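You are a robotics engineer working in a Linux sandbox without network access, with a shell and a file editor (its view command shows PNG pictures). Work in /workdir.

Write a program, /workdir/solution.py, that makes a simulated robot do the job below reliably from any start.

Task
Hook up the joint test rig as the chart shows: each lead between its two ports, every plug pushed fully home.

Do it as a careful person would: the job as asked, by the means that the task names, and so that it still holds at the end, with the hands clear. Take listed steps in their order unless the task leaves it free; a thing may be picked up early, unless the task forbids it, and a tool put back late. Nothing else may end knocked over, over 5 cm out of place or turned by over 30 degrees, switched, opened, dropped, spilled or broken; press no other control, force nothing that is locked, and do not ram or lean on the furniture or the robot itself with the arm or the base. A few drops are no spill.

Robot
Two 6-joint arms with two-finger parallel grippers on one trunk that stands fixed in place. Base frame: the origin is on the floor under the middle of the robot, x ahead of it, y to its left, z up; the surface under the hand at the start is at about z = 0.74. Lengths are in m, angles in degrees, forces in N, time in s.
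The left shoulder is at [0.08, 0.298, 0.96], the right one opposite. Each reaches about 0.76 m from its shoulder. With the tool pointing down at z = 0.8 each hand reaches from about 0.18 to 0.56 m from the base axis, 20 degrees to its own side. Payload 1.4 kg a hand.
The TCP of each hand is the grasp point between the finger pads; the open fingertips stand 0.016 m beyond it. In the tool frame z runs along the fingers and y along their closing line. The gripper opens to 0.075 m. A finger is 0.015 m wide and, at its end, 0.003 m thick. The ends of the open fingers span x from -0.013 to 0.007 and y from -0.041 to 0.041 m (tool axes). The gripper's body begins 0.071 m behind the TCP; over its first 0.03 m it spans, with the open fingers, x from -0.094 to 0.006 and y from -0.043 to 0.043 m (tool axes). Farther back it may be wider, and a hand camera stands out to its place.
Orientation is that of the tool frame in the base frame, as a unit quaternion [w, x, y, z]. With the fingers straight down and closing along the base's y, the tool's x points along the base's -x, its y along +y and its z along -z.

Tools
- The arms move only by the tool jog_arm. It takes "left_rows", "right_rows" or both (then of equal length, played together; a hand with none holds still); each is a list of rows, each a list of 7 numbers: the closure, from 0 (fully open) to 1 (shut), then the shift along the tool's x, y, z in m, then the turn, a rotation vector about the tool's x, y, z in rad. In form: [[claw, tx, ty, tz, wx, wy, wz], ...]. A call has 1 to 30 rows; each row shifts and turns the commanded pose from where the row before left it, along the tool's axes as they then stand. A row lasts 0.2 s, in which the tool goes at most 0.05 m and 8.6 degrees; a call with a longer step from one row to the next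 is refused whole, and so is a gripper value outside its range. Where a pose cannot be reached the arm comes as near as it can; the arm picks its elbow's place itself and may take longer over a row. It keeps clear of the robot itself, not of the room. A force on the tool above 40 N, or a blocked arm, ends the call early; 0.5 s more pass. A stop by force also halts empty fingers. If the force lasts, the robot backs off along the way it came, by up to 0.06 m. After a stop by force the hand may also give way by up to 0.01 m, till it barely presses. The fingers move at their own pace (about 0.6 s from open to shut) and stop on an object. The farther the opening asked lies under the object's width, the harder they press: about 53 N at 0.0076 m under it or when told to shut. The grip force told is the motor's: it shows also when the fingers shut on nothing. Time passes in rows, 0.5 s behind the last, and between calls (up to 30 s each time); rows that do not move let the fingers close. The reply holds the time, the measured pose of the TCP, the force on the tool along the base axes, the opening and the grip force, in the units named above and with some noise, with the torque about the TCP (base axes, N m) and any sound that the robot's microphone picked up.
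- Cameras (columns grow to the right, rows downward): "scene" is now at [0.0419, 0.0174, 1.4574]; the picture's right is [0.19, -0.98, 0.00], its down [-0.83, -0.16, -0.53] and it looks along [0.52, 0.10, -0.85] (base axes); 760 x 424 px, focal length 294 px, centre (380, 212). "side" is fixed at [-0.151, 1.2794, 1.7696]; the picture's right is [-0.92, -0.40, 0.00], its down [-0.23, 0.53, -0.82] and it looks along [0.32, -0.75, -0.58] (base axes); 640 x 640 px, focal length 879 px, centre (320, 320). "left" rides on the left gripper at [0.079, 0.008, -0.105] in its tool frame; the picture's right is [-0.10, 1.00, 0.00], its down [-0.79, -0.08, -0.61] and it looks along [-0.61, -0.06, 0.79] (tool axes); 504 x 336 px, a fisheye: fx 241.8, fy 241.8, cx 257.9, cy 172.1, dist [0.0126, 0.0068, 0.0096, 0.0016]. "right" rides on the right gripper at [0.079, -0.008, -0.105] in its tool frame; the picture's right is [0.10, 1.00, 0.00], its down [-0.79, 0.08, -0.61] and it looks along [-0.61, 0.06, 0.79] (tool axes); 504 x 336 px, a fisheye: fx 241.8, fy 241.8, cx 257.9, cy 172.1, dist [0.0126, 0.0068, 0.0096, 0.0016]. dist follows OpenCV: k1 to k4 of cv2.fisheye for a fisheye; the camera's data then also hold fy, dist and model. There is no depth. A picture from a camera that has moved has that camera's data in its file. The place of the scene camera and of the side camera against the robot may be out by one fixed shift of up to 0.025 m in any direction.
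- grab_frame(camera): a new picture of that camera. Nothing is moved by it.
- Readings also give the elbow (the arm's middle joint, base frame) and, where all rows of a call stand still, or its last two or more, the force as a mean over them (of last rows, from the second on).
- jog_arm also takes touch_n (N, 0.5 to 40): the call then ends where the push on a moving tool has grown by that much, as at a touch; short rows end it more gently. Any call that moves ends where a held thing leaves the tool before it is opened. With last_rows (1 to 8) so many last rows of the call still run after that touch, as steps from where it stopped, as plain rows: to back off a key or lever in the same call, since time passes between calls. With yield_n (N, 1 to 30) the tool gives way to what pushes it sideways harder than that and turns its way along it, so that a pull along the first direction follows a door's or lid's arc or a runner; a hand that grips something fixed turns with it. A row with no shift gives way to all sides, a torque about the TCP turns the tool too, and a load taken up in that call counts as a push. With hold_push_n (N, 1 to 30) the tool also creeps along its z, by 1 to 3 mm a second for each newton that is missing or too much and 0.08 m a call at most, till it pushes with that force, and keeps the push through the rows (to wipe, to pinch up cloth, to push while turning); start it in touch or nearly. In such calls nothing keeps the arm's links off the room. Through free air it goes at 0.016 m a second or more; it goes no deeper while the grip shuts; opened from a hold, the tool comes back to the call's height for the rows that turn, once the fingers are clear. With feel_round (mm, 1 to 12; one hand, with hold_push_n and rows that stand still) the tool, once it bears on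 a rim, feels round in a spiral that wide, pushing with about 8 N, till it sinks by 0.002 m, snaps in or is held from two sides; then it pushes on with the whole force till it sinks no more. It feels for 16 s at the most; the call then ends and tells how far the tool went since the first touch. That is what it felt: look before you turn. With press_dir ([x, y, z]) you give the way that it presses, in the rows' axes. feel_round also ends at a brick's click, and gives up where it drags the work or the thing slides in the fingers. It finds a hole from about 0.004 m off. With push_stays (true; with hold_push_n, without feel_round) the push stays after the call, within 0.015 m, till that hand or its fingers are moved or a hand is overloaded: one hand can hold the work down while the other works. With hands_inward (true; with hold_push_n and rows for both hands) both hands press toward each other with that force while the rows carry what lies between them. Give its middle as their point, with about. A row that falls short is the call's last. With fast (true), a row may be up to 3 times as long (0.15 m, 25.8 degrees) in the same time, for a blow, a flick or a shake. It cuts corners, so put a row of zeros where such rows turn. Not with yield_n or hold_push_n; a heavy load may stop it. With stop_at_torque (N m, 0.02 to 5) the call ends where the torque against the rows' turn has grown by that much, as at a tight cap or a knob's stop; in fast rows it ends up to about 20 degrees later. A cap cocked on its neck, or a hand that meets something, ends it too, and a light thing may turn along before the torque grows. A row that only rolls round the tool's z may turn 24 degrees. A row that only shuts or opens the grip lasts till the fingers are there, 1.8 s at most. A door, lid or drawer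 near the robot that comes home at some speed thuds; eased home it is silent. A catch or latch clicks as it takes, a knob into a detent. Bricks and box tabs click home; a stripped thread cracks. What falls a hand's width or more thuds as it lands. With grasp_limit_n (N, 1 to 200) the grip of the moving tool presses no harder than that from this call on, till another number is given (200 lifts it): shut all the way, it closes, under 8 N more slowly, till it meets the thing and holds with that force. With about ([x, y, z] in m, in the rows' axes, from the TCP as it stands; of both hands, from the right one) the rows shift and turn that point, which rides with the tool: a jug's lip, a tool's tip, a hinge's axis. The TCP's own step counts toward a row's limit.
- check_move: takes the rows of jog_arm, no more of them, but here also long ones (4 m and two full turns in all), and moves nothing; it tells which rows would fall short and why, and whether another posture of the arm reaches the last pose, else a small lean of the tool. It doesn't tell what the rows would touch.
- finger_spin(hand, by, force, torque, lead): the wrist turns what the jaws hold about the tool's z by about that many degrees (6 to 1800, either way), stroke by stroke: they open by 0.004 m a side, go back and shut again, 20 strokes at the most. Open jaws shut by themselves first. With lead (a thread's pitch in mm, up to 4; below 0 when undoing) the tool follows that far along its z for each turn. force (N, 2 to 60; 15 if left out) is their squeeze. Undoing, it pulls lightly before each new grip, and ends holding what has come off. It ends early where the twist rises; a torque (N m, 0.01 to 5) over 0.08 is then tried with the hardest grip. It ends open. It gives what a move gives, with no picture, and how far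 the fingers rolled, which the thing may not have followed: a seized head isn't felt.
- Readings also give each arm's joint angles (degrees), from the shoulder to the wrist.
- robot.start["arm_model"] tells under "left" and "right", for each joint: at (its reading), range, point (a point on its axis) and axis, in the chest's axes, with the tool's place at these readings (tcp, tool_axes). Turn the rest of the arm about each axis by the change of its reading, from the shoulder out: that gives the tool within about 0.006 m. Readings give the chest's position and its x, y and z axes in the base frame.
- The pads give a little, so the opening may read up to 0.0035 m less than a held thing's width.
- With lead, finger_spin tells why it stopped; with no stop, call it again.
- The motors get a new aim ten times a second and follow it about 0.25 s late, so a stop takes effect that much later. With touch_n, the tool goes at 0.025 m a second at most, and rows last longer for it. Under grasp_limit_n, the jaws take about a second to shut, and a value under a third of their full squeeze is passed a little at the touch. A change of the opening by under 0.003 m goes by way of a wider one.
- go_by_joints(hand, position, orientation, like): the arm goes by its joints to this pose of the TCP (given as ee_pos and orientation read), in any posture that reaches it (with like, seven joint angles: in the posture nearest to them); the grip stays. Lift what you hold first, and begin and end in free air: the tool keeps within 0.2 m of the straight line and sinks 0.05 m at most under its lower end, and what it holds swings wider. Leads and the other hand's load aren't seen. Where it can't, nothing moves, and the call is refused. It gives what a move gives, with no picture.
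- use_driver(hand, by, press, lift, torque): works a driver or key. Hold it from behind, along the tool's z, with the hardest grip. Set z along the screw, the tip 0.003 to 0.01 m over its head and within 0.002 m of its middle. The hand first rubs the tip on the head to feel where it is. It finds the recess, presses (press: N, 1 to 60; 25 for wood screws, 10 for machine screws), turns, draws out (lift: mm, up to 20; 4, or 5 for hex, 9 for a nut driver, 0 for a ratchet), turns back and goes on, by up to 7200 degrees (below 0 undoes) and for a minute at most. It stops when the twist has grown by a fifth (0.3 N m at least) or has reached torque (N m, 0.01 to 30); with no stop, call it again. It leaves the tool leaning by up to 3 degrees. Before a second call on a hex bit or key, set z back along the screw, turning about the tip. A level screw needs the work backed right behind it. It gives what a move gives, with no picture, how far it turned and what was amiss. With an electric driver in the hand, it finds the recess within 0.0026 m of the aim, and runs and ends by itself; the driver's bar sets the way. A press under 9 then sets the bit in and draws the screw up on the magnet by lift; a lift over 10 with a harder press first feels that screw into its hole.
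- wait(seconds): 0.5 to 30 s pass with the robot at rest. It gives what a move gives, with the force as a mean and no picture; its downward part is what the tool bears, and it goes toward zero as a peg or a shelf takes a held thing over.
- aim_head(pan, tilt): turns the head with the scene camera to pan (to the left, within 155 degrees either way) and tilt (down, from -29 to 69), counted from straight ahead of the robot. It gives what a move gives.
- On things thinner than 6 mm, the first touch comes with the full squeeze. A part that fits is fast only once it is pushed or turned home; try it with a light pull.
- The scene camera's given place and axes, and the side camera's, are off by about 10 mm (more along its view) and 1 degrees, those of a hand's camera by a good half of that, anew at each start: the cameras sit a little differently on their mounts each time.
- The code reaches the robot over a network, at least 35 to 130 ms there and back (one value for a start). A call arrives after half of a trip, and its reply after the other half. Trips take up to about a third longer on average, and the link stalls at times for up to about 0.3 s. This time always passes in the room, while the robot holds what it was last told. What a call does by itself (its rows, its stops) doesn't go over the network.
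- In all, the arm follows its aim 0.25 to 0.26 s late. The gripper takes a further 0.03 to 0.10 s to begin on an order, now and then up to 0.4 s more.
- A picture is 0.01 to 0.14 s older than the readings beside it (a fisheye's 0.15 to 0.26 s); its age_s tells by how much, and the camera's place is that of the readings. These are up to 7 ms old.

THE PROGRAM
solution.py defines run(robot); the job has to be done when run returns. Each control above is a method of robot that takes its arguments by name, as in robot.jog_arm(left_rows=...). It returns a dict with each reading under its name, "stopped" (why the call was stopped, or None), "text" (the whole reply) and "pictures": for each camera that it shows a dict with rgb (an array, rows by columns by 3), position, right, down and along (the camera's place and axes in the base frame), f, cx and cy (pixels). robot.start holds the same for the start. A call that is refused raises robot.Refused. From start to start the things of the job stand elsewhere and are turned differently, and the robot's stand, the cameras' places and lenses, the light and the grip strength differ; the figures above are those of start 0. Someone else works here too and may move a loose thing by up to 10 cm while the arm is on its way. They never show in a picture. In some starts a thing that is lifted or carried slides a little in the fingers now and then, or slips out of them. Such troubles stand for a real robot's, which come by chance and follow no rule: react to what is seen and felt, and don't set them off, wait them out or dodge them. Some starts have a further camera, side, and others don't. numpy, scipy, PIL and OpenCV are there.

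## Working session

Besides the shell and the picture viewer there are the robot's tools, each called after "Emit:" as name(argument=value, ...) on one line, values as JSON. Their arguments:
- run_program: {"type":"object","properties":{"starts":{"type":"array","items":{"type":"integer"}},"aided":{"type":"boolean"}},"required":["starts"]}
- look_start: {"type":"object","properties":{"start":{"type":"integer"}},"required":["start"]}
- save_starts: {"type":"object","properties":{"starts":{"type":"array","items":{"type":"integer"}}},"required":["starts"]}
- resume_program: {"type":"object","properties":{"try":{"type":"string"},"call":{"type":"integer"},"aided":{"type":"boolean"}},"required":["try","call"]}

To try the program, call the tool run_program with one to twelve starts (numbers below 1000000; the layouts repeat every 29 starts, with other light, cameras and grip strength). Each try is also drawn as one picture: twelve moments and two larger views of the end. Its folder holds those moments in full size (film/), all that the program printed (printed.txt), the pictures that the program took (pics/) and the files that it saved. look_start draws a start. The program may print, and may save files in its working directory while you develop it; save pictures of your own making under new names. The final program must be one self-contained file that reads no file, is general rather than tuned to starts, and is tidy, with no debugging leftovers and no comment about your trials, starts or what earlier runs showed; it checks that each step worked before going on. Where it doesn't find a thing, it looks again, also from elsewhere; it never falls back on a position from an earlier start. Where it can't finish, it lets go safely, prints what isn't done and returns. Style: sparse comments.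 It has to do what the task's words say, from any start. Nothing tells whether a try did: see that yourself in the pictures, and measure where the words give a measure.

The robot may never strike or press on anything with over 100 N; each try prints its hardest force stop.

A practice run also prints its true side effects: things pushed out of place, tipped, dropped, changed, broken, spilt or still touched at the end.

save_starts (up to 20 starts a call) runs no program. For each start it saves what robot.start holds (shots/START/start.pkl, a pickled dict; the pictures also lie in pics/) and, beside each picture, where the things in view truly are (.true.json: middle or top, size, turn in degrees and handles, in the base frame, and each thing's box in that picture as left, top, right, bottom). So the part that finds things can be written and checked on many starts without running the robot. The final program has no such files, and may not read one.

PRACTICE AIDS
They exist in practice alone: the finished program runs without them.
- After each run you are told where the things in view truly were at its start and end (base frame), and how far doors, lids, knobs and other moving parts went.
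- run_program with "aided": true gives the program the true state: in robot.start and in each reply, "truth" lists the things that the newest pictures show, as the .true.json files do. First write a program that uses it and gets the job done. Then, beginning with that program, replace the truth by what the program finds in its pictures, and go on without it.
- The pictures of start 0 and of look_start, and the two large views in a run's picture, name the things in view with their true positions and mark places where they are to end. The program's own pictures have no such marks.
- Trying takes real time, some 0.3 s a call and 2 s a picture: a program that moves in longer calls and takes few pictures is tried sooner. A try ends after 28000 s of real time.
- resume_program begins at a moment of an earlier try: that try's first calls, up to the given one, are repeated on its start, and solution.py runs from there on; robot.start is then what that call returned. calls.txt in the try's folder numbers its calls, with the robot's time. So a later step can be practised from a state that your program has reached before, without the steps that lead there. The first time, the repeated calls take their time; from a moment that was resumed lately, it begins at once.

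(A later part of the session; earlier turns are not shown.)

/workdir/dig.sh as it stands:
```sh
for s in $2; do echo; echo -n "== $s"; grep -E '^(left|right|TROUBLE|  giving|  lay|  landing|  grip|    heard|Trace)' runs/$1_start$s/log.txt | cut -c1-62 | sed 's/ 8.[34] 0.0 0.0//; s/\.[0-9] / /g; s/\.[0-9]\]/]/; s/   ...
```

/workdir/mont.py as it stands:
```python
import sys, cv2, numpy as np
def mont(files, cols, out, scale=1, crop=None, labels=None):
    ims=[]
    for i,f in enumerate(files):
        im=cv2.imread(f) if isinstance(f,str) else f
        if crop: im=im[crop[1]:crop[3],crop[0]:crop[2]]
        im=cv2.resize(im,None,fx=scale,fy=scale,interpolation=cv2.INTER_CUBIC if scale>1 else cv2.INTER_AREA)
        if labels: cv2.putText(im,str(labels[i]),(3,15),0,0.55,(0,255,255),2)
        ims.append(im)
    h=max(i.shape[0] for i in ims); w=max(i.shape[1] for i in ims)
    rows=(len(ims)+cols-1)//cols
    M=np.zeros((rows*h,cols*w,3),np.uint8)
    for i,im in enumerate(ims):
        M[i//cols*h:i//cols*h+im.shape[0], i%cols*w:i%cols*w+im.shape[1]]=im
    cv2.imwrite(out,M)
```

```bash
cd /workdir && sh dig.sh 022 "29 32 35 36 37 39 40 41 43 47" | cut -c1-170 | head -200; ls runs/022_start29
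```

```text
== 29
left blue X5 [-35 67 -30] | grip 0 0.83 [0. 0.02 0. 0.02] | landing 0.27 0.13 |
right blue SUPPLY [-161 -231 -60] |
left orange MOTOR [-151 70 11] | grip 0 0.83 [0. 0. 0.01 0.01] | landing 0 0.11 |
left orange X1 [-137 123 -45] | grip 0 0.86 [0. 0.02 0.02 0.03] |
left grey BRAKE [-150 239 49] | grip 7 4.49 [0 1. 0.99 0. ] | landing 0 0.11 | giving up: stopped in row 13 (left hand): the held thing lef |
left grey BRAKE [-143 214 15] | grip 0 4.19 [0. 0.99 1. 1. ] |TROUBLE the fingers rest on something |
left grey BRAKE [-139 212 8 -1 -0 6] | grip 12 5 [0. 0. 1. 0.] | lay down at [-84 300 0] |
left grey BRAKE [-99 231 -23] | grip 7 1.76 [0. 1. 0. 0.] | landing 0 0.11 |
left grey X3 [-112 39 -41] | grip 0 0 [0. 0. 0. 0.] |
left green X2 [-102 -164 19] | grip 0 0 [0. 0. 0. 0.] | landing 0.89 0.15 |
left green ENCODER [-138 184 45] | grip 0 0.89 [0. 0.01 0.05 0.06] |
right yellow STOP [-82 -326 -30] | landing 0 0.11 |
left yellow X4 [-123 -47 41] | grip 1 1 [0.11 0.12 0.13 0.13] |

== 32
left grey X3 [-113 151 19] | grip 0 0 [0. 0. 0. 0.] | landing 0 0.11 |
left grey BRAKE [-126 118 19] | grip 0 0 [0. 0. 0. 0.] |
left green X2 [-142 -78 -11] | grip 0 0 [0. 0. 0. 0.] | landing 0.24 0.15 |
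left green ENCODER [-148 200 56] | grip 0 0 [0. 0. 0. 0.] |
left orange X1 [-64 6 15] |TROUBLE the plug is not where it was |
right blue SUPPLY [-65 -38 0] | grip 0 0.95 [0. 0.05 0.04 0.08] | landing 0 0.11 |
right blue X5 [-130 -148 34] | grip 0 0.98 [0. 0. 0.11 0.11] |
left orange X1 [-85 78 34] | grip 13 5 [0. 1. 0. 1.] | lay down at [-100 155 90] |
left orange X1 [-71 103 -60] | grip 0 0.99 [0. 0.09 0.03 0 ] | landing 0.24 0.15 |
right orange MOTOR [-102 143 86] | grip 3 1.32 [0. 0. 0. 0.] | lay down at [-164 10 0] |
left orange MOTOR [-164 10 0] | grip 9 4.07 [0. 0.01 0 0.11] | lay down at [-84 260 0] |
left orange MOTOR [-105 210 -7] | grip 4 1.44 [0.02 0. 1. 0. ] |
right yellow STOP [-115 -215 -15] | grip 1 1.51 [0. 0.14 0.18 0.18] | landing 0 0.11 |
right yellow X4 [-109 -55 34] | grip 1 1.53 [0.01 0.17 0.15 0.18] |

== 35
right blue SUPPLY [-72 38 -11] | landing 0 0.11 |
right blue X5 [-116 -145 41] | grip 0 0.84 [0. 0. 0.03 0.03] |
left orange MOTOR [-155 173 4] | grip 7 2.11 [0. 0.95 0.11 0. ] | landing 0.08 0.11 |
left orange X1 [-125 116 -45] | grip 0 0.91 [0. 0.02 0.05 0.05] |
left green ENCODER [-43 -8 0] | grip 0 0 [0. 0. 0. 0.] | landing 0.18 0.14 |
left green X2 [-155 66 -52] | grip 0 0.81 [0. 0.01 0. 0.01] |
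left grey BRAKE [-108 281 15] | grip 0 0.81 [0. 0. 0. 0.01] | landing 0.24 0.15 |
left grey X3 [-143 80 -22] | grip 0 2.31 [0. 0.01 1. 1. ] | giving up: the plug has slipped | lay down at [-84 0 0] |
left grey X3 [-65 -15 -38] | grip 0 0 [0. 0. 0. 0.] |
right yellow STOP [-57 -334 23] | grip 7 2.17 [0.12 0 1. 0. ] | landing 0 0.11 |
right yellow X4 [-119 -48 38] | grip 1 1.34 [0. 0.11 0.12 0.12] |

== 36
left orange X1 [-142 73 -23] | grip 0 0.83 [0. 0. 0.02 0.02] | landing 0 0.11 |
left orange MOTOR [-132 226 45] | grip 0 0 [0. 0. 0. 0.] |
right blue SUPPLY [-42 -145 4] | grip 0 0.81 [0. 0. 0.01 0.01] | landing 0 0.11 |
right blue X5 [-153 -154 49] | grip 0 0.83 [0. 0. 0.02 0.02] |
left green X2 [-179 -80 -22] | grip 0 0 [0. 0. 0. 0.] | landing 0.12 0.13 |
left green ENCODER [-152 184 49] | grip 0 0 [0. 0. 0. 0.] |
left grey BRAKE [-86 317 -19] | grip 0 0 [0. 0. 0. 0.] | landing 0.24 0.15 |
left grey X3 [-126 25 -45] | grip 0 0 [0. 0. 0. 0.] |
right yellow X4 [-49 -263 -19] | landing 1.04 0.14 |
right yellow STOP [-147 -209 -45] |

== 37
left orange MOTOR [-51 171 -4] | grip 0 0.81 [0. 0. 0. 0.] | landing 0 0.11 |
left orange X1 [-141 38 -60] | grip 1 1.32 [0. 0.07 0.14 0.18] |
left grey BRAKE [-108 265 49] | grip 4 3.08 [1. 1. 1. 0.06] | landing 0 0.11 |
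left grey X3 [-128 28 -49] | grip 0 0 [0. 0. 0. 0.] |
right blue SUPPLY [-47 -111 0] | grip 0 0.89 [0. 0.06 0. 0.06] | landing 0 0.11 |
right blue X5 [-117 -205 0] | grip 1 1.16 [0. 0 0. 0] |
left green ENCODER [-119 -21 4] | grip 0 0.83 [0. 0.02 0. 0.02] | landing 1.12 0.14 |
left green X2 [-156 70 -52] |
right yellow X4 [-32 -238 -19] | grip 1 1.35 [0. 0 0.12 0.13] | landing 1.35 0.15 |
right yellow STOP [-148 -209 -56] | grip 1 1.55 [0. 0.16 0.13 0.16] |

== 39
left orange MOTOR [-88 87 -23] | grip 0 0.81 [0. 0. 0.01 0.01] | landing 0 0.11 |
left orange X1 [-115 129 -53] | grip 1 1.19 [0. 0.02 0 0.13] |
right grey BRAKE [-144 208 90] | grip 3 1.53 [0. 0. 0. 0.] | lay down at [-84 50 8 -0 0 0] |
left grey BRAKE [-84 50 8 -0 0 0] | grip 0 0 [0. 0. 0. 0.] | landing 0 0.11 |
left grey X3 [-142 30 -53] | grip 0 0 [0. 0. 0. 0.] |
left green ENCODER [-90 -85 4] | landing 1.42 0.14 |
left green X2 [-165 67 -56] | grip 0 0.85 [0. 0.02 0. 0.03] |
right blue SUPPLY [-43 -125 4] | grip 0 0.81 [0. 0.01 0. 0.01] | landing 0 0.11 |
right blue X5 [-126 -157 45] | grip 0 0.81 [0. 0. 0.01 0.01] |
right yellow X4 [-65 -213 -4] | landing 0.77 0.15 |
right yellow STOP [-135 -206 -45] | grip 1 1.43 [0. 0.14 0.15 0.16] |

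== 40
left grey BRAKE [-51 291 -15] | grip 0 0.83 [0. 0. 0.02 0.02] | landing 0 0.11 |
left grey X3 [-97 37 -34] | grip 0 0.81 [0. 0. 0. 0.] |
left orange X1 [-123 91 -19] | grip 0 0.88 [0. 0.01 0.05 0.05] | landing 0.47 0.15 |
left orange MOTOR [-124 243 37] | grip 0 0.81 [0. 0.01 0. 0.01] |
left green X2 [-124 -87 0] | grip 4 1.41 [0. 0. 1. 0.] | landing 0.86 0.15 |
left green ENCODER [-153 202 53] | grip 0 0 [0. 0. 0. 0.] |
right blue SUPPLY [-34 -93 4] | grip 0 0.81 [0. 0. 0. 0.01] | landing 0 0.11 |
right blue X5 [-121 -146 41] | grip 0 0.83 [0. 0.01 0. 0.02] |
right yellow X4 [-74 -207 19] | landing 0.59 0.15 |
right yellow STOP [-135 -209 -45] |

== 41
left green ENCODER [-100 -88 0] | grip 0 0 [0. 0. 0. 0.] | landing 0 0.11 |
left green X2 [-122 91 -41] | grip 0 0.82 [0. 0.01 0. 0.01] |
right blue SUPPLY [-42 11 64] | grip 0 0 [0. 0. 0. 0.] | landing 0 0.11 |
right blue X5 [-131 -129 49] | grip 0 0 [0. 0. 0. 0.] |
left grey BRAKE [-61 317 -11] | grip 0 0 [0. 0. 0. 0.] | landing 0.24 0.15 |
left grey X3 [-163 18 -56] | grip 7 1.82 [0. 1. 0.02 0. ] |
left orange X1 [-48 102 26] | grip 0 0.84 [0. 0.02 0.01 0.02] | landing 0.24 0.15 |
left orange MOTOR [-123 237 37] | grip 0 0.83 [0. 0.02 0.01 0.02] |
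right yellow STOP [-50 -337 -4] | grip 7 2.19 [0 0.11 1. 0. ] | landing 0 0.11 |
right yellow X4 [-139 -40 45] | grip 1 1.53 [0.04 0.11 0.11 0.12] |

== 43
right blue SUPPLY [-52 27 4] | grip 0 0 [0. 0. 0. 0.] | landing 0.18 0.14 |
right blue X5 [-132 -126 45] | grip 1 1.05 [0. 0. 0.04 0.04] | giving up: the plug sits askew in the fingers | lay down at [-164 -130 0] |
right blue X5 [-153 -88 49] | grip 0 0 [0. 0. 0. 0.] |
left orange X1 [-123 -8 -26] | grip 0 0.91 [0. 0.01 0.07 0.07] | landing 0.06 0.12 |
left orange MOTOR [-133 229 45] | grip 0 0.85 [0. 0.01 0.03 0.03] |
left grey BRAKE [-71 232 26] | grip 0 0.81 [0. 0. 0. 0.] | landing 0 0.11 |
left grey X3 [-124 38 -45] | grip 0 0.84 [0. 0.02 0. 0.02] |
left green ENCODER [-61 -81 -4] | grip 0 0.86 [0. 0. 0.01 0.01] | landing 1.36 0.14 | giving up: the plug does not enter | lay down at [-84 50 0] |
left green ENCODER [-83 63 -15] | grip 7 1.75 [0. 0. 0.97 0. ] | landing 1.46 0.14 |
left green X2 [-147 61 -52] | grip 0 0.82 [0. 0.01 0. 0.01] |
right yellow STOP [-168 -339 -26] | grip 2 2 [0.13 0 0.47 0.47] | landing 0 0.11 |
right yellow X4 [-128 -50 34] | grip 1 1.61 [0.06 0.11 0 0.11] |

== 47
right blue SUPPLY [-70 -22 -19] | grip 0 0 [0. 0. 0. 0.] | landing 0.13 0.13 |
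right blue X5 [-139 -145 30] | grip 7 2.51 [0. 0.24 1. 0. ] |TROUBLE the plug was lost from sight |
right blue X5 [-147 -138 60] | grip 0 3 [0. 0. 1. 1.] |
left orange X1 [-151 7 -8] | grip 0 0.85 [0. 0.01 0.03 0.03] | landing 0 0.11 |
left orange MOTOR [-131 221 38] | grip 0 0 [0. 0. 0. 0.] |
left grey BRAKE [-63 221 -11] | grip 0 0 [0. 0. 0. 0.] | landing 0 0.11 |
left grey X3 [-77 65 -19] | grip 0 0 [0. 0. 0. 0.] |
right green X2 [-33 -161 0] | grip 0 0 [0. 0. 0. 0.] | landing 4.79 0.07 |
left green ENCODER [-69 146 11] | grip 0 0 [0. 0. 0. 0.] |
right yellow X4 [-61 -218 11] | grip 1 1.25 [0.01 0.07 0.08 0.08] | landing 1.44 0.15 |
right yellow STOP [-129 -200 -41] | grip 1 1.32 [0.01 0.08 0.11 0.11] |
calls.txt
film
film.png
log.pkl
log.txt
pics
printed.txt
solution.py
```

Emit:
run_program(starts=[59,60,33,34,38,42,44,45,46,48,51,55])

```text
start 59: the program ran to its end; ended at 874 s after 441 calls; force stops 0; side effects: none; picture: runs/023_start59/film.png
truly, at the start (base frame, m): orange lead middle [0.295, 0.226, 0.745]; orange plug middle [0.423, 0.266, 0.748], turned -90.0 degrees; orange plug middle [0.422, 0.184, 0.749], turned -91.0 degrees; green lead middle [0.266, 0.011, 0.743]; green plug middle [0.362, 0.102, 0.748], turned -64.0 degrees; green plug middle [0.397, 0.03, 0.748], turned -64.0 degrees; grey lead middle [0.247, 0.369, 0.743]; grey plug middle [0.379, 0.384, 0.748], turned -101.0 degrees; grey plug middle [0.364, 0.306, 0.748], turned -101.0 degrees; yellow lead middle [0.31, -0.202, 0.744]; yellow plug middle [0.404, -0.108, 0.748], turned -63.0 degrees; yellow plug middle [0.441, -0.18, 0.748], turned -63.0 degrees; blue lead middle [0.369, 0.186, 0.744]; blue plug middle [0.5, 0.164, 0.748], turned -118.0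 degrees; blue plug middle [0.463, 0.093, 0.748], turned -117.0 degrees; manifold middle [0.308, -0.348, 0.746], turned -80.0 degrees
truly, at the end (base frame, m): orange lead middle [0.413, 0.287, 0.756]; orange plug middle [0.533, 0.374, 0.775], turned -90.0 degrees; orange plug middle [0.534, 0.197, 0.775], turned -91.0 degrees; green lead middle [0.412, 0.241, 0.757]; green plug middle [0.533, 0.328, 0.775], turned -88.0 degrees; green plug middle [0.533, 0.153, 0.774], turned -91.0 degrees; grey lead middle [0.413, 0.198, 0.758]; grey plug middle [0.533, 0.284, 0.775], turned -90.0 degrees; grey plug middle [0.533, 0.109, 0.775], turned -90.0 degrees; yellow lead middle [0.41, -0.006, 0.757]; yellow plug middle [0.533, 0.065, 0.775], turned -89.0 degrees; yellow plug middle [0.533, -0.071, 0.775], turned -90.0 degrees; blue lead middle [0.415, -0.076, 0.759]; blue plug middle [0.533, 0.021, 0.775], turned -90.0 degrees; blue plug middle [0.533, -0.171, 0.775], turned -90.0 degrees; coupling middle [0.308, -0.468, 0.749], turned -70.0 degrees
All ten plugs are home.

start 60: the program ran to its end; ended at 902 s after 481 calls; force stops 0; side effects: none; picture: runs/023_start60/film.png
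truly, at the start (base frame, m): orange lead middle [0.307, 0.061, 0.744]; orange plug middle [0.425, 0.123, 0.748], turned -80.0 degrees; orange plug middle [0.439, 0.045, 0.748], turned -80.0 degrees; green lead middle [0.283, -0.133, 0.745]; green plug middle [0.373, -0.035, 0.749], turned -62.0 degrees; green plug middle [0.422, -0.125, 0.748], turned -69.0 degrees; grey lead middle [0.362, 0.286, 0.744]; grey plug middle [0.488, 0.244, 0.748], turned -126.0 degrees; grey plug middle [0.441, 0.179, 0.748], turned -126.0 degrees; yellow lead middle [0.307, -0.247, 0.744]; yellow plug middle [0.439, -0.253, 0.748], turned -110.0 degrees; yellow plug middle [0.411, -0.328, 0.748], turned -110.0 degrees; blue lead middle [0.356, -0.045, 0.744]; blue plug middle [0.484, -0.006, 0.748], turned -91.0 degrees; blue plug middle [0.48, -0.085, 0.748], turned -86.0 degrees; teal t-shirt middle [0.244, 0.553, 0.773]
truly, at the end (base frame, m): orange lead middle [0.413, 0.136, 0.757]; orange plug middle [0.534, 0.224, 0.775], turned -90.0 degrees; orange plug middle [0.534, 0.047, 0.775], turned -90.0 degrees; green lead middle [0.412, 0.092, 0.758]; green plug middle [0.533, 0.179, 0.775], turned -90.0 degrees; green plug middle [0.533, 0.003, 0.774], turned -90.0 degrees; grey lead middle [0.413, 0.049, 0.757]; grey plug middle [0.533, 0.134, 0.775], turned -90.0 degrees; grey plug middle [0.533, -0.041, 0.775], turned -91.0 degrees; yellow lead middle [0.41, -0.154, 0.757]; yellow plug middle [0.533, -0.085, 0.775], turned -91.0 degrees; yellow plug middle [0.533, -0.221, 0.775], turned -90.0 degrees; blue lead middle [0.415, -0.225, 0.757]; blue plug middle [0.533, -0.129, 0.775], turned -90.0 degrees; blue plug middle [0.533, -0.321, 0.775], turned -90.0 degrees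; teal t-shirt middle [0.244, 0.553, 0.773]
All ten plugs are home.

start 33: the program ran to its end; ended at 1240 s after 669 calls; force stops 1, the hardest at 41 N; side effects: none; picture: runs/023_start33/film.png
truly, at the start (base frame, m): orange lead middle [0.355, 0.091, 0.744]; orange plug middle [0.483, 0.118, 0.748], turned -98.0 degrees; orange plug middle [0.48, 0.038, 0.748], turned -98.0 degrees; green lead middle [0.29, -0.117, 0.744]; green plug middle [0.407, -0.052, 0.748], turned -78.0 degrees; green plug middle [0.42, -0.131, 0.748], turned -80.0 degrees; grey lead middle [0.329, 0.252, 0.746]; grey plug middle [0.44, 0.296, 0.75], turned 121.0 degrees; grey plug middle [0.437, 0.194, 0.749], turned 55.0 degrees; yellow lead middle [0.277, -0.215, 0.745]; yellow plug middle [0.409, -0.191, 0.749], turned -96.0 degrees; yellow plug middle [0.396, -0.268, 0.748], turned -97.0 degrees; blue lead middle [0.379, -0.168, 0.745]; blue plug middle [0.467, -0.064, 0.748], turned -68.0 degrees; blue plug middle [0.497, -0.138, 0.748], turned -68.0 degrees; manifold middle [0.308, -0.498, 0.746], turned -80.0 degrees
truly, at the end (base frame, m): orange lead middle [0.413, 0.134, 0.758]; orange plug middle [0.534, 0.224, 0.775], turned -90.0 degrees; orange plug middle [0.534, 0.047, 0.775], turned -90.0 degrees; green lead middle [0.413, 0.088, 0.757]; green plug middle [0.533, 0.178, 0.775], turned -88.0 degrees; green plug middle [0.533, 0.003, 0.775], turned -90.0 degrees; grey lead middle [0.414, 0.044, 0.764]; grey plug middle [0.533, -0.041, 0.775], turned 90.0 degrees; grey plug middle [0.533, 0.134, 0.776], turned 90.0 degrees; yellow lead middle [0.41, -0.156, 0.757]; yellow plug middle [0.533, -0.085, 0.775], turned -91.0 degrees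; yellow plug middle [0.533, -0.221, 0.775], turned -90.0 degrees; blue lead middle [0.415, -0.237, 0.761]; blue plug middle [0.531, -0.129, 0.775], turned -90.0 degrees; blue plug middle [0.533, -0.321, 0.775], turned -90.0 degrees; teal t-shirt middle [0.244, 0.553, 0.773]
All ten plugs are home.

start 34: the program ran to its end; ended at 1068 s after 523 calls; force stops 0; side effects: none; picture: runs/023_start34/film.png
truly, at the start (base frame, m): orange lead middle [0.309, 0.165, 0.745]; orange plug middle [0.44, 0.166, 0.748], turned -107.0 degrees; orange plug middle [0.421, 0.094, 0.748], turned -106.0 degrees; green lead middle [0.271, -0.07, 0.744]; green plug middle [0.405, -0.106, 0.748], turned -121.0 degrees; green plug middle [0.352, -0.166, 0.748], turned -118.0 degrees; grey lead middle [0.256, 0.208, 0.744]; grey plug middle [0.34, 0.312, 0.748], turned -55.0 degrees; grey plug middle [0.372, 0.256, 0.749], turned -49.0 degrees; yellow lead middle [0.307, -0.245, 0.744]; yellow plug middle [0.436, -0.214, 0.748], turned -94.0 degrees; yellow plug middle [0.431, -0.293, 0.748], turned -94.0 degrees; blue lead middle [0.279, -0.031, 0.747]; blue plug middle [0.391, 0.04, 0.748], turned -75.0 degrees; blue plug middle [0.407, -0.027, 0.749], turned -70.0 degrees; manifold middle [0.258, -0.448, 0.746], turned -80.0 degrees
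truly, at the end (base frame, m): orange lead middle [0.363, 0.184, 0.755]; orange plug middle [0.484, 0.274, 0.775], turned -90.0 degrees; orange plug middle [0.484, 0.097, 0.775], turned -90.0 degrees; green lead middle [0.362, 0.145, 0.762]; green plug middle [0.483, 0.229, 0.775], turned -90.0 degrees; green plug middle [0.483, 0.053, 0.775], turned -90.0 degrees; grey lead middle [0.369, 0.098, 0.776]; grey plug middle [0.483, 0.184, 0.775], turned 168.0 degrees; grey plug middle [0.483, 0.009, 0.775], turned 89.0 degrees; yellow lead middle [0.36, -0.103, 0.756]; yellow plug middle [0.483, -0.035, 0.775], turned -90.0 degrees; yellow plug middle [0.483, -0.171, 0.774], turned -90.0 degrees; blue lead middle [0.365, -0.174, 0.757]; blue plug middle [0.483, -0.079, 0.775], turned -90.0 degrees; blue plug middle [0.483, -0.271, 0.774], turned -89.0 degrees; manifold middle [0.258, -0.448, 0.746], turned -80.0 degrees
All ten plugs are home.

start 38: the program ran to its end; ended at 829 s after 441 calls; force stops 0; side effects: none; picture: runs/023_start38/film.png
truly, at the start (base frame, m): orange lead middle [0.355, 0.222, 0.744]; orange plug middle [0.47, 0.283, 0.748], turned -81.0 degrees; orange plug middle [0.489, 0.205, 0.748], turned -80.0 degrees; green lead middle [0.359, 0.021, 0.744]; green plug middle [0.492, 0.018, 0.748], turned -108.0 degrees; green plug middle [0.466, -0.057, 0.748], turned -108.0 degrees; grey lead middle [0.242, 0.255, 0.743]; grey plug middle [0.352, 0.326, 0.748], turned -76.0 degrees; grey plug middle [0.378, 0.237, 0.749], turned -82.0 degrees; yellow lead middle [0.278, -0.052, 0.744]; yellow plug middle [0.41, -0.016, 0.749], turned -88.0 degrees; yellow plug middle [0.399, -0.091, 0.748], turned -89.0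 degrees; blue lead middle [0.335, 0.174, 0.748]; blue plug middle [0.469, 0.145, 0.749], turned -117.0 degrees; blue plug middle [0.42, 0.078, 0.748], turned -119.0 degrees; manifold middle [0.308, -0.348, 0.746], turned -80.0 degrees
truly, at the end (base frame, m): orange lead middle [0.413, 0.284, 0.757]; orange plug middle [0.534, 0.374, 0.775], turned -90.0 degrees; orange plug middle [0.534, 0.197, 0.775], turned -90.0 degrees; green lead middle [0.412, 0.239, 0.758]; green plug middle [0.533, 0.329, 0.774], turned -90.0 degrees; green plug middle [0.533, 0.153, 0.774], turned -89.0 degrees; grey lead middle [0.413, 0.197, 0.756]; grey plug middle [0.533, 0.284, 0.775], turned -90.0 degrees; grey plug middle [0.533, 0.109, 0.775], turned -90.0 degrees; yellow lead middle [0.41, -0.005, 0.757]; yellow plug middle [0.533, 0.065, 0.775], turned -90.0 degrees; yellow plug middle [0.533, -0.071, 0.775], turned -90.0 degrees; blue lead middle [0.414, -0.074, 0.758]; blue plug middle [0.533, 0.02, 0.775], turned -89.0 degrees; blue plug middle [0.533, -0.171, 0.775], turned -92.0 degrees; coupling middle [0.308, -0.468, 0.749], turned -70.0 degrees
All ten plugs are home.

start 42: the program ran to its end; ended at 843 s after 437 calls; force stops 0; side effects: none; picture: runs/023_start42/film.png
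truly, at the start (base frame, m): orange lead middle [0.262, 0.224, 0.744]; orange plug middle [0.395, 0.215, 0.748], turned -112.0 degrees; orange plug middle [0.365, 0.14, 0.748], turned -112.0 degrees; green lead middle [0.261, -0.083, 0.745]; green plug middle [0.367, 0.001, 0.749], turned -69.0 degrees; green plug middle [0.394, -0.086, 0.748], turned -72.0 degrees; grey lead middle [0.269, 0.384, 0.744]; grey plug middle [0.401, 0.378, 0.748], turned -111.0 degrees; grey plug middle [0.373, 0.303, 0.748], turned -111.0 degrees; yellow lead middle [0.284, -0.244, 0.744]; yellow plug middle [0.389, -0.163, 0.748], turned -70.0 degrees; yellow plug middle [0.416, -0.238, 0.748], turned -70.0 degrees; blue lead middle [0.311, 0.003, 0.744]; blue plug middle [0.428, 0.063, 0.748], turned -81.0 degrees; blue plug middle [0.442, -0.015, 0.748], turned -78.0 degrees; manifold middle [0.258, -0.398, 0.746], turned -80.0 degrees
truly, at the end (base frame, m): orange lead middle [0.363, 0.234, 0.756]; orange plug middle [0.484, 0.324, 0.775], turned -89.0 degrees; orange plug middle [0.484, 0.147, 0.775], turned -89.0 degrees; green lead middle [0.362, 0.19, 0.757]; green plug middle [0.483, 0.279, 0.774], turned -89.0 degrees; green plug middle [0.483, 0.103, 0.775], turned -91.0 degrees; grey lead middle [0.363, 0.148, 0.759]; grey plug middle [0.483, 0.234, 0.775], turned -90.0 degrees; grey plug middle [0.483, 0.059, 0.775], turned -90.0 degrees; yellow lead middle [0.36, -0.053, 0.758]; yellow plug middle [0.483, 0.015, 0.775], turned -90.0 degrees; yellow plug middle [0.483, -0.121, 0.775], turned -90.0 degrees; blue lead middle [0.365, -0.122, 0.758]; blue plug middle [0.483, -0.029, 0.775], turned -91.0 degrees; blue plug middle [0.483, -0.221, 0.775], turned -90.0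 degrees; manifold middle [0.258, -0.398, 0.746], turned -80.0 degrees
All ten plugs are home.

start 44: the program ran to its end; ended at 960 s after 521 calls; force stops 0; side effects: none; picture: runs/023_start44/film.png
truly, at the start (base frame, m): orange lead middle [0.351, 0.104, 0.744]; orange plug middle [0.467, 0.169, 0.748], turned -78.0 degrees; orange plug middle [0.483, 0.091, 0.748], turned -78.0 degrees; green lead middle [0.273, -0.053, 0.745]; green plug middle [0.402, -0.014, 0.749], turned -89.0 degrees; green plug middle [0.398, -0.097, 0.748], turned -92.0 degrees; grey lead middle [0.281, 0.235, 0.744]; grey plug middle [0.406, 0.277, 0.748], turned -89.0 degrees; grey plug middle [0.407, 0.197, 0.748], turned -89.0 degrees; yellow lead middle [0.263, -0.272, 0.743]; yellow plug middle [0.376, -0.201, 0.748], turned -76.0 degrees; yellow plug middle [0.396, -0.278, 0.748], turned -76.0 degrees; blue lead middle [0.365, -0.026, 0.744]; blue plug middle [0.495, 0.001, 0.748], turned -96.0 degrees; blue plug middle [0.486, -0.079, 0.748], turned -96.0 degrees; manifold middle [0.308, -0.448, 0.746], turned -80.0 degrees
truly, at the end (base frame, m): orange lead middle [0.413, 0.184, 0.759]; orange plug middle [0.534, 0.274, 0.775], turned -90.0 degrees; orange plug middle [0.534, 0.097, 0.775], turned -90.0 degrees; green lead middle [0.413, 0.139, 0.756]; green plug middle [0.533, 0.228, 0.775], turned -88.0 degrees; green plug middle [0.533, 0.053, 0.775], turned -91.0 degrees; grey lead middle [0.413, 0.099, 0.76]; grey plug middle [0.533, 0.184, 0.775], turned -90.0 degrees; grey plug middle [0.533, 0.009, 0.775], turned -90.0 degrees; yellow lead middle [0.41, -0.104, 0.757]; yellow plug middle [0.533, -0.035, 0.775], turned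 -89.0 degrees; yellow plug middle [0.533, -0.171, 0.775], turned -90.0 degrees; blue lead middle [0.414, -0.173, 0.758]; blue plug middle [0.533, -0.079, 0.775], turned -90.0 degrees; blue plug middle [0.532, -0.271, 0.774], turned -90.0 degrees; manifold middle [0.308, -0.448, 0.746], turned -80.0 degrees
All ten plugs are home.

start 45: the program ran to its end; ended at 839 s after 435 calls; force stops 0; side effects: none; picture: runs/023_start45/film.png
truly, at the start (base frame, m): orange lead middle [0.321, 0.241, 0.745]; orange plug middle [0.449, 0.195, 0.749], turned -124.0 degrees; orange plug middle [0.407, 0.149, 0.748], turned -119.0 degrees; green lead middle [0.292, -0.05, 0.744]; green plug middle [0.389, 0.04, 0.749], turned -64.0 degrees; green plug middle [0.423, -0.032, 0.748], turned -64.0 degrees; grey lead middle [0.345, 0.277, 0.745]; grey plug middle [0.458, 0.342, 0.748], turned -77.0 degrees; grey plug middle [0.474, 0.28, 0.748], turned -73.0 degrees; yellow lead middle [0.379, -0.279, 0.744]; yellow plug middle [0.496, -0.217, 0.748], turned -80.0 degrees; yellow plug middle [0.51, -0.296, 0.748], turned -80.0 degrees; blue lead middle [0.371, 0.045, 0.744]; blue plug middle [0.492, 0.054, 0.748], turned -91.0 degrees; blue plug middle [0.491, -0.026, 0.748], turned -92.0 degrees; teal t-shirt middle [0.244, 0.653, 0.773]
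truly, at the end (base frame, m): orange lead middle [0.413, 0.234, 0.756]; orange plug middle [0.534, 0.324, 0.775], turned -89.0 degrees; orange plug middle [0.534, 0.147, 0.775], turned -90.0 degrees; green lead middle [0.412, 0.19, 0.76]; green plug middle [0.533, 0.279, 0.775], turned -90.0 degrees; green plug middle [0.533, 0.103, 0.775], turned -90.0 degrees; grey lead middle [0.413, 0.151, 0.759]; grey plug middle [0.533, 0.233, 0.775], turned -89.0 degrees; grey plug middle [0.533, 0.059, 0.775], turned -92.0 degrees; yellow lead middle [0.41, -0.055, 0.757]; yellow plug middle [0.533, 0.015, 0.775], turned -89.0 degrees; yellow plug middle [0.533, -0.121, 0.775], turned -90.0 degrees; blue lead middle [0.417, -0.109, 0.758]; blue plug middle [0.533, -0.029, 0.775], turned -90.0 degrees; blue plug middle [0.533, -0.221, 0.775], turned -90.0 degrees; manifold middle [0.308, -0.398, 0.746], turned -80.0 degrees
All ten plugs are home.

start 46: the program ran to its end; ended at 939 s after 493 calls; force stops 0; side effects: none; picture: runs/023_start46/film.png
truly, at the start (base frame, m): orange lead middle [0.302, 0.177, 0.745]; orange plug middle [0.424, 0.232, 0.749], turned -82.0 degrees; orange plug middle [0.432, 0.152, 0.748], turned -83.0 degrees; green lead middle [0.302, -0.017, 0.744]; green plug middle [0.418, 0.048, 0.748], turned -78.0 degrees; green plug middle [0.434, -0.03, 0.748], turned -78.0 degrees; grey lead middle [0.374, 0.242, 0.744]; grey plug middle [0.501, 0.281, 0.748], turned -90.0 degrees; grey plug middle [0.5, 0.201, 0.748], turned -90.0 degrees; yellow lead middle [0.309, -0.246, 0.744]; yellow plug middle [0.417, -0.169, 0.748], turned -72.0 degrees; yellow plug middle [0.441, -0.245, 0.748], turned -72.0 degrees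; blue lead middle [0.38, 0.132, 0.753]; blue plug middle [0.502, 0.127, 0.749], turned -101.0 degrees; blue plug middle [0.486, 0.049, 0.748], turned -102.0 degrees; manifold middle [0.308, -0.398, 0.746], turned -80.0 degrees
truly, at the end (base frame, m): orange lead middle [0.413, 0.234, 0.759]; orange plug middle [0.534, 0.324, 0.775], turned -90.0 degrees; orange plug middle [0.534, 0.147, 0.775], turned -89.0 degrees; green lead middle [0.413, 0.192, 0.756]; green plug middle [0.533, 0.278, 0.775], turned -88.0 degrees; green plug middle [0.533, 0.103, 0.775], turned -91.0 degrees; grey lead middle [0.413, 0.147, 0.759]; grey plug middle [0.533, 0.234, 0.775], turned -89.0 degrees; grey plug middle [0.533, 0.059, 0.775], turned -91.0 degrees; yellow lead middle [0.41, -0.056, 0.757]; yellow plug middle [0.533, 0.015, 0.775], turned -89.0 degrees; yellow plug middle [0.533, -0.121, 0.775], turned -90.0 degrees; blue lead middle [0.419, -0.107, 0.762]; blue plug middle [0.533, -0.029, 0.775], turned -90.0 degrees; blue plug middle [0.533, -0.221, 0.775], turned -92.0 degrees; manifold middle [0.308, -0.398, 0.746], turned -80.0 degrees
All ten plugs are home.

start 48: the program ran to its end; ended at 884 s after 455 calls; force stops 0; side effects: none; picture: runs/023_start48/film.png
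truly, at the start (base frame, m): orange lead middle [0.3, 0.162, 0.744]; orange plug middle [0.42, 0.221, 0.748], turned -81.0 degrees; orange plug middle [0.432, 0.142, 0.748], turned -81.0 degrees; green lead middle [0.28, 0.054, 0.744]; green plug middle [0.411, 0.075, 0.748], turned -98.0 degrees; green plug middle [0.399, -0.004, 0.748], turned -98.0 degrees; grey lead middle [0.292, 0.294, 0.744]; grey plug middle [0.417, 0.338, 0.748], turned -88.0 degrees; grey plug middle [0.42, 0.258, 0.748], turned -88.0 degrees; yellow lead middle [0.268, -0.172, 0.743]; yellow plug middle [0.37, -0.087, 0.748], turned -68.0 degrees; yellow plug middle [0.4, -0.162, 0.748], turned -68.0 degrees; blue lead middle [0.374, 0.038, 0.751]; blue plug middle [0.489, 0.101, 0.748], turned -81.0 degrees; blue plug middle [0.502, 0.022, 0.748], turned -81.0 degrees; manifold middle [0.308, -0.398, 0.746], turned -80.0 degrees
truly, at the end (base frame, m): orange lead middle [0.413, 0.236, 0.756]; orange plug middle [0.534, 0.324, 0.775], turned -89.0 degrees; orange plug middle [0.534, 0.147, 0.775], turned -90.0 degrees; green lead middle [0.413, 0.19, 0.757]; green plug middle [0.533, 0.279, 0.775], turned -89.0 degrees; green plug middle [0.533, 0.103, 0.774], turned -90.0 degrees; grey lead middle [0.413, 0.147, 0.759]; grey plug middle [0.533, 0.234, 0.775], turned -90.0 degrees; grey plug middle [0.533, 0.059, 0.775], turned -90.0 degrees; yellow lead middle [0.41, -0.054, 0.758]; yellow plug middle [0.533, 0.015, 0.775], turned -90.0 degrees; yellow plug middle [0.533, -0.121, 0.775], turned -90.0 degrees; blue lead middle [0.415, -0.128, 0.763]; blue plug middle [0.533, -0.029, 0.775], turned -90.0 degrees; blue plug middle [0.533, -0.221, 0.774], turned -90.0 degrees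; manifold middle [0.308, -0.398, 0.746], turned -80.0 degrees
All ten plugs are home.

start 51: the program ran to its end; ended at 1335 s after 625 calls; force stops 0; side effects: none; picture: runs/023_start51/film.png
truly, at the start (base frame, m): orange lead middle [0.317, 0.157, 0.745]; orange plug middle [0.448, 0.182, 0.748], turned -96.0 degrees; orange plug middle [0.438, 0.101, 0.748], turned -99.0 degrees; green lead middle [0.356, -0.185, 0.745]; green plug middle [0.449, -0.095, 0.748], turned -63.0 degrees; green plug middle [0.486, -0.155, 0.748], turned -62.0 degrees; grey lead middle [0.337, 0.242, 0.745]; grey plug middle [0.443, 0.322, 0.748], turned -70.0 degrees; grey plug middle [0.47, 0.247, 0.749], turned -72.0 degrees; yellow lead middle [0.321, -0.234, 0.744]; yellow plug middle [0.453, -0.205, 0.749], turned -97.0 degrees; yellow plug middle [0.438, -0.304, 0.748], turned -101.0 degrees; blue lead middle [0.341, 0.02, 0.744]; blue plug middle [0.472, 0.041, 0.748], turned -99.0 degrees; blue plug middle [0.46, -0.038, 0.748], turned -99.0 degrees; manifold middle [0.308, -0.448, 0.746], turned -80.0 degrees
truly, at the end (base frame, m): orange lead middle [0.413, 0.186, 0.755]; orange plug middle [0.533, 0.274, 0.775], turned -91.0 degrees; orange plug middle [0.534, 0.097, 0.775], turned -90.0 degrees; green lead middle [0.437, 0.156, 0.77]; green plug middle [0.408, 0.158, 0.75], turned -61.0 degrees; green plug middle [0.533, 0.229, 0.775], turned -91.0 degrees; grey lead middle [0.413, 0.099, 0.761]; grey plug middle [0.533, 0.009, 0.775], turned 89.0 degrees; grey plug middle [0.533, 0.184, 0.775], turned 88.0 degrees; yellow lead middle [0.404, -0.056, 0.749]; yellow plug middle [0.425, -0.181, 0.749], turned 21.0 degrees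; yellow plug middle [0.39, -0.169, 0.749], turned -23.0 degrees; blue lead middle [0.339, 0.01, 0.744]; blue plug middle [0.469, 0.034, 0.748], turned -98.0 degrees; blue plug middle [0.461, -0.034, 0.748], turned -96.0 degrees; manifold middle [0.308, -0.448, 0.746], turned -80.0 degrees
Not done: green lead at X2, yellow lead at X4, blue lead at X5, yellow lead at STOP, blue lead at SUPPLY

start 55: the program ran to its end; ended at 966 s after 498 calls; force stops 0; side effects: none; picture: runs/023_start55/film.png
truly, at the start (base frame, m): orange lead middle [0.358, 0.133, 0.744]; orange plug middle [0.485, 0.173, 0.748], turned -90.0 degrees; orange plug middle [0.485, 0.093, 0.748], turned -90.0 degrees; green lead middle [0.36, -0.138, 0.744]; green plug middle [0.475, -0.071, 0.748], turned -77.0 degrees; green plug middle [0.492, -0.149, 0.748], turned -77.0 degrees; grey lead middle [0.314, 0.262, 0.744]; grey plug middle [0.44, 0.305, 0.748], turned -89.0 degrees; grey plug middle [0.442, 0.225, 0.748], turned -89.0 degrees; yellow lead middle [0.298, -0.293, 0.744]; yellow plug middle [0.412, -0.225, 0.748], turned -77.0 degrees; yellow plug middle [0.43, -0.303, 0.748], turned -77.0 degrees; blue lead middle [0.375, 0.008, 0.744]; blue plug middle [0.501, 0.049, 0.748], turned -90.0 degrees; blue plug middle [0.501, -0.031, 0.748], turned -90.0 degrees; manifold middle [0.308, -0.448, 0.746], turned -80.0 degrees
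truly, at the end (base frame, m): orange lead middle [0.413, 0.185, 0.757]; orange plug middle [0.533, 0.274, 0.775], turned -90.0 degrees; orange plug middle [0.534, 0.097, 0.774], turned -90.0 degrees; green lead middle [0.413, 0.139, 0.757]; green plug middle [0.533, 0.228, 0.775], turned -89.0 degrees; green plug middle [0.533, 0.053, 0.775], turned -91.0 degrees; grey lead middle [0.413, 0.098, 0.758]; grey plug middle [0.533, 0.184, 0.775], turned -90.0 degrees; grey plug middle [0.533, 0.009, 0.774], turned -89.0 degrees; yellow lead middle [0.41, -0.104, 0.757]; yellow plug middle [0.533, -0.035, 0.775], turned -91.0 degrees; yellow plug middle [0.533, -0.171, 0.775], turned -90.0 degrees; blue lead middle [0.415, -0.175, 0.756]; blue plug middle [0.533, -0.079, 0.775], turned -90.0 degrees; blue plug middle [0.533, -0.271, 0.775], turned -90.0 degrees; manifold middle [0.308, -0.448, 0.746], turned -80.0 degrees
All ten plugs are home.
```

```bash
cd /workdir && sh dig.sh 023 "51 33 34" | cut -c1-200; grep -n inspect runs/023_start33/log.txt runs/023_start44/log.txt | cut -c1-100
```

```text
== 51
left orange MOTOR [-84 172 -8] | grip 0 0.81 [0. 0. 0.01 0.01] | landing 0.01 0.11 |
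left orange X1 [-136 151 -26] | grip 0 0.96 [0. 0.03 0.02 0.05] |
left grey X3 [-81 260 71] | grip 4 1.52 [0. 1. 0. 0.] |TROUBLE the fingers shut to 2 mm |
left grey X3 [-79 258 9 2 2 64] |TROUBLE the plug is not where it was |
left grey BRAKE [-115 248 105] | grip 13 4.33 [0. 0. 0.02 0.02] |TROUBLE the plug was lost from sight |
left grey BRAKE [-65 276 60] | grip 5 3.29 [0.98 0.99 0. 0. ] | landing 0.21 0.1 | giving up: stopped in row 9 (left hand): the arm was blocked | lay down at [-84 180 0] |
left grey BRAKE [-84 180 0] | grip 0 0.82 [0. 0. 0.01 0.01] | landing 0.14 0.1 |
left grey X3 [-138 49 -45] | grip 2 1.23 [0. 0. 0.19 0.19] |
right green X2 [-49 -158 26] | grip 0 0 [0. 0. 0. 0.] | landing 5.33 0.07 |
right green ENCODER [-164 -29 -105] | grip 13 5 [0. 0. 1. 1.] | lay down at [-196 22 -30] |
left green ENCODER [-196 22 -30] |TROUBLE the plug is not where it was |
left green ENCODER [-203 -7 -98] | grip 0 0.91 [0.02 0. 0. 0.02] |TROUBLE a cable is caught between the fingers |
left green ENCODER [-201 -13 8 11 4 -94] | grip 4 2.47 [0.01 0. 0. 0.09] | giving up: stopped in row 9 (left hand): the arm was blocked | lay down at [-84 220 0] |
left green X2 [0 44 35 0 0 0] | grip 0 0 [0. 0. 0. 0.] | heard: pop | landing 0.73 0.14 |
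right green ENCODER [-184 121 112] | lay down at [-194 30 0] |
left green ENCODER [-194 30 0] | grip 4 1.44 [0. 1. 0. 0.01] |TROUBLE the arm fell short |
left green ENCODER [-185 27 12 2 -8 8] | grip 0 3 [0. 1. 0. 1.] |TROUBLE the arm fell short |
left green ENCODER [-186 27 12 2 -8 8] | grip 5 4.42 [0. 1. 0. 0.01] |TROUBLE the arm fell short |
left green ENCODER [0 44 35 0 0 0] | grip 0 0 [0. 0. 0. 0.] | heard: pop | landing 1.66 0.13 |
left green X2 [-158 136 -169] | grip 13 7 [0. 1. 1. 1.] |TROUBLE the plug was lost from sight |
left green X2 [-161 130 12 -6 -5 -167] | grip 16 8 [0. 1. 1. 0.] |TROUBLE the fingers shut to 20 mm |
left green X2 [-161 135 10 -3 10 -166] | grip 14 10 [0. 1. 1. 1.] | lay down at [-100 124 -90] |

== 33
left grey BRAKE [-99 229 -38] | grip 0 0 [0. 0. 0. 0.] | landing 0 0.11 | giving up: the plug sits askew in the fingers | lay down at [-134 200 0] |
right grey X3 [-135 58 -22] | grip 0 0.81 [0. 0.01 0. 0.01] | landing 0 0.11 |
left grey BRAKE [-143 117 34] | grip 7 1.75 [0. 0. 1. 0.] | giving up: the plug does not enter | lay down at [-134 140 0] |
left grey BRAKE [-116 158 41] | grip 0 0 [0. 0. 0. 0.] |
left green ENCODER [-127 -10 11] | grip 0 0 [0. 0. 0. 0.] | landing 0.79 0.13 |
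left green X2 [-147 41 -45] | grip 4 1 [0. 0. 1. 0.06] |
left orange X1 [-54 77 -11] | grip 0 0.81 [0. 0. 0. 0.] | landing 0.24 0.15 |
left orange MOTOR [-115 241 34] | grip 0 0 [0. 0. 0. 0.] |
right blue SUPPLY [-23 -92 -11] | grip 0 0.83 [0. 0. 0.02 0.02] | landing 0 0.11 |
right blue X5 [-175 -162 49] | grip 0 0.87 [0. 0. 0.02 0.02] |
right yellow STOP [-140 -229 -7] | grip 1 1 [0.04 0.15 0.16 0.17] | landing 0 0.11 | heard: pop | giving up: stopped in row 19 (right hand): the force on the  | lay down at [-84 -180 0] |
right blue SUPPLY [-26 -105 30] | grip 2 1.91 [0. 0.03 0.05 0.07] |
right yellow STOP [-85 -304 -34] | grip 0 2 [0.08 0.35 0.17 0.35] | landing 0 0.11 |
right yellow X4 [-110 -50 30] | grip 1 1.46 [0.01 0.14 0.14 0.15] |

== 34
left orange MOTOR [-44 154 -19] | grip 0 0.83 [0. 0.01 0.01 0.02] | landing 0.01 0.11 |
left orange X1 [-101 140 -30] | grip 2 1.15 [0.01 0.04 0.02 0.07] |
left grey BRAKE [-140 247 83] | grip 8 3 [0. 0.01 0. 0.01] | lay down at [-84 160 0] |
left grey X3 [-87 186 34] | grip 0 0 [0. 0. 0. 0.] | landing 2.05 0.15 |
right grey BRAKE [-171 139 71] | grip 0 3.78 [0. 0.99 1. 1. ] | lay down at [-134 140 0] |
left grey BRAKE [-149 163 68] | grip 9 3.31 [0. 0. 0. 0.] | lay down at [-84 170 0] |
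left grey BRAKE [-97 181 45] | grip 0 0 [0. 0. 0. 0.] |
left green X2 [-132 -182 -30] | grip 0 0 [0. 0. 0. 0.] | landing 0.13 0.13 |
left green ENCODER [-143 189 49] | grip 0 0 [0. 0. 0. 0.] |
right yellow X4 [-46 -225 -4] | landing 0 0.11 |
right yellow STOP [-131 -185 -45] |
right blue X5 [-88 8 4] | grip 0 0 [0. 0. 0. 0.] | landing 0.07 0.12 |
right blue SUPPLY [-108 -222 -38] | grip 0 0 [0. 0. 0. 0.] |
runs/023_start33/log.txt:273:  inspect BRAKE True 1.0 0.65
runs/023_start33/log.txt:275:  inspect ENCODER True 0.0 0.89
runs/023_start33/log.txt:277:  inspect MOTOR True -0.3 0.92
runs/023_start33/log.txt:279:  inspect X1 True 0.3 0.75
runs/023_start33/log.txt:281:  inspect X2 True 0.1 0.9
runs/023_start33/log.txt:283:  inspect X3 True 0.8 0.91
runs/023_start33/log.txt:285:  inspect SUPPLY False 0.0 0.0
runs/023_start33/log.txt:287:  inspect X5 True -0.9 0.77
runs/023_start33/log.txt:356:  inspect BRAKE True 1.0 0.62
runs/023_start33/log.txt:358:  inspect ENCODER True 0.2 0.87
runs/023_start33/log.txt:360:  inspect MOTOR True -0.2 0.92
runs/023_start33/log.txt:362:  inspect X1 True 0.3 0.72
runs/023_start33/log.txt:364:  inspect X2 True 0.2 0.88
runs/023_start33/log.txt:366:  inspect X3 True 0.8 0.88
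runs/023_start33/log.txt:368:  inspect STOP True -1.0 0.77
runs/023_start33/log.txt:370:  inspect SUPPLY True -0.7 0.91
runs/023_start33/log.txt:372:  inspect X4 True -0.5 0.72
runs/023_start33/log.txt:374:  inspect X5 True -1.8 0.77
runs/023_start44/log.txt:273:  inspect BRAKE True 0.6 0.44
runs/023_start44/log.txt:275:  inspect ENCODER True -0.1 0.87
runs/023_start44/log.txt:277:  inspect MOTOR True -0.3 0.85
runs/023_start44/log.txt:279:  inspect X1 True 0.3 0.66
runs/023_start44/log.txt:281:  inspect X2 True 0.1 0.85
runs/023_start44/log.txt:283:  inspect X3 True -0.3 0.87
runs/023_start44/log.txt:285:  inspect STOP True -0.3 0.77
runs/023_start44/log.txt:287:  inspect SUPPLY True -1.1 0.91
runs/023_start44/log.txt:289:  inspect X4 True 0.5 0.63
runs/023_start44/log.txt:291:  inspect X5 True 0.0 0.72
```

```bash
cd /workdir && cat show.py; cat lib.py | head -60
```

```text
import os
from lib import *
def logof(run): return pickle.load(open(glob.glob(f'/workdir/runs/{run.split("_")[0]}_start{run.split("_")[1]}/log.pkl')[0],'rb'))
def load(e):
    d=dict(e['data']); d['rgb']=cv2.imdecode(d['rgb'],1); pic=Picture(d); pic.camera=e['camera']; pic.support=e['support']
    if 'mount' in e: 
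        whole=pic.free; pic.free=whole&1-cv2.dilate(gripper_mask(pic,e['mount'],e['opening']),np.ones((5,5),np.uint8)); sort_colours(pic); pic.rigfree=pic.free; pic.free=whole&1-gripper_mask(pic,e['mount'],e['opening']+2*MM)
    else: sort_colours(pic)
    return pic
def tile(e,k,s,marks=not os.environ.get("RAW")):
    pic=load(e)
    if e['side']=='scene':
        s=s or 1.75; im=canvas(pic,s)
        if marks:
          for c,p in e.get('loose',[]): dots(im,pic.project(apply(inverse(pic.camera),apply(p,[[.008,0,0],[.016,0,0]]))),(255,0,255),s,2)
        u=(pic.project(apply(inverse(pic.camera),[-.13,.02,0]))*s).astype(int); im=im[max(0,u[1]-int(80*s)):u[1]+int(88*s),max(0,u[0]-int(165*s)):u[0]+int(165*s)].copy()
    else:
        s=s or 3; im=canvas(pic,s)
        if e['view'] is not None and marks:
            draw_plug(im,pic,pic.camera@e['view'],s); m=Marks(); eye=inverse(e['view'])[:3,3]; add_border(m,pic,e['colour'],OWN,e['view'],plug_outline(eye,1.5*MM),1.5); add_border(m,pic,e['colour'],BLACK,e['view'],relief_outline(eye),1.5); dots(im,m.pixels,(0,255,0),s)
        dots(im,pic.project(apply(inverse(pic.camera),np.array([port_point(n) for n in PORTS]))),(255,255,0),s,2)
        if s>1.6:
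            u=(pic.project(apply(inverse(e['mount']),[0,0,.012]))*s).astype(int); im=im[max(0,u[1]-180):u[1]+140,u[0]-160:u[0]+160].copy()
        im=im[::-1,::-1].copy()
    cv2.putText(im,f"{k} {e['tag']}",(2,15),0,.55,(255,255,0)); return im
if __name__=='__main__':
    ims=[]; s=float(sys.argv[-1]) if sys.argv[-1][0].isdigit() and '_' not in sys.argv[-1] else None; args=sys.argv[1:-1] if s else sys.argv[1:]
    for run,sel in zip(args[::2],args[1::2]):
        L=logof(run); idx=[k for k,e in enumerate(L) if e['tag']==sel] if sel.isalpha() else eval(sel)
        ims+=[tile(L[k],k,s) for k in idx]
    mont(ims,max(1,1750//ims[0].shape[1]),'v/a.png')
import glob, pickle, json, sys, time
exec(''.join(open(f).read() for f in sorted(glob.glob('/workdir/src/*.py'))))
from mont import mont
np.set_printoptions(suppress=True, linewidth=200, precision=2)
def start(i): return pickle.load(open(f'/workdir/shots/{i}/start.pkl','rb'))
def truth(i):
    th={}
    for f in glob.glob(f'/workdir/shots/{i}/pics/*.true.json'):
        for t in json.load(open(f))['things']: th[(t['name'],tuple(t['centre']))]=t
    return list(th.values())
def canvas(pic,s=2): return cv2.resize(pic.raw[...,::-1],None,fx=s,fy=s,interpolation=cv2.INTER_CUBIC)
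def dots(im,px,c,s=2,r=1):
    for p in np.atleast_2d(px):
        if np.all(np.abs(p)<3000): cv2.circle(im,tuple(np.round(((p+.5)*s-.5)*16).astype(int).tolist()),r*16,c,-1,cv2.LINE_AA,4)
def draw_rig(im,pic,cam,s=2,taken=()):
    m=rig_marks(pic,cam,taken,2); T=inverse(cam)
    dots(im,pic.project(apply(T,rig_outline(pic,cam)[0])),(255,0,255),s)
    e=np.abs(m.errors(pic,T)); dots(im,m.pixels[e<1.2],(0,255,0),s); dots(im,m.pixels[e>=1.2],(0,0,255),s)
    dots(im,pic.project(apply(T,np.array([port_point(n) for n in PORTS]))),(255,255,0),s)
def load_pic(path):
    d=json.load(open(path[:-4]+'.json')); d={k:(np.array(v) if isinstance(v,list) else v) for k,v in d.items()}
    d['rgb']=cv2.imread(path)[...,::-1].copy(); return d
def views007(starts=(0,5,6,9,16,28)):
    for i in starts:
        log=pickle.load(open(f'/workdir/runs/007_start{i}/log.pkl','rb'))
        for k,s in enumerate(log['shots']):
            side=s[0]; pic=Picture(s[1]['pictures'][side]); op=s[2][side+'_gripper_width']
            pic.free &= 1-cv2.dilate(gripper_mask(pic,s[5],op),np.ones((5,5),np.uint8))
            pic.camera,pic.support,pic.truth,pic.rec=pose((0,0,.0032))@s[6],s[7],s[1]['truth'],s
            yield i,k,pic
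def draw_plug(im,pic,plug,s=2,c=(255,0,255),cam=None):
    T=inverse(pic.camera if cam is None else cam)@plug; p,w=plug_outline(inverse(T)[:3,3])
    dots(im,pic.project(apply(T,p)),c,s); dots(im,pic.project(apply(T,[[0,0,0],[.006,0,0],[.012,0,0]])),(0,255,255),s)
```

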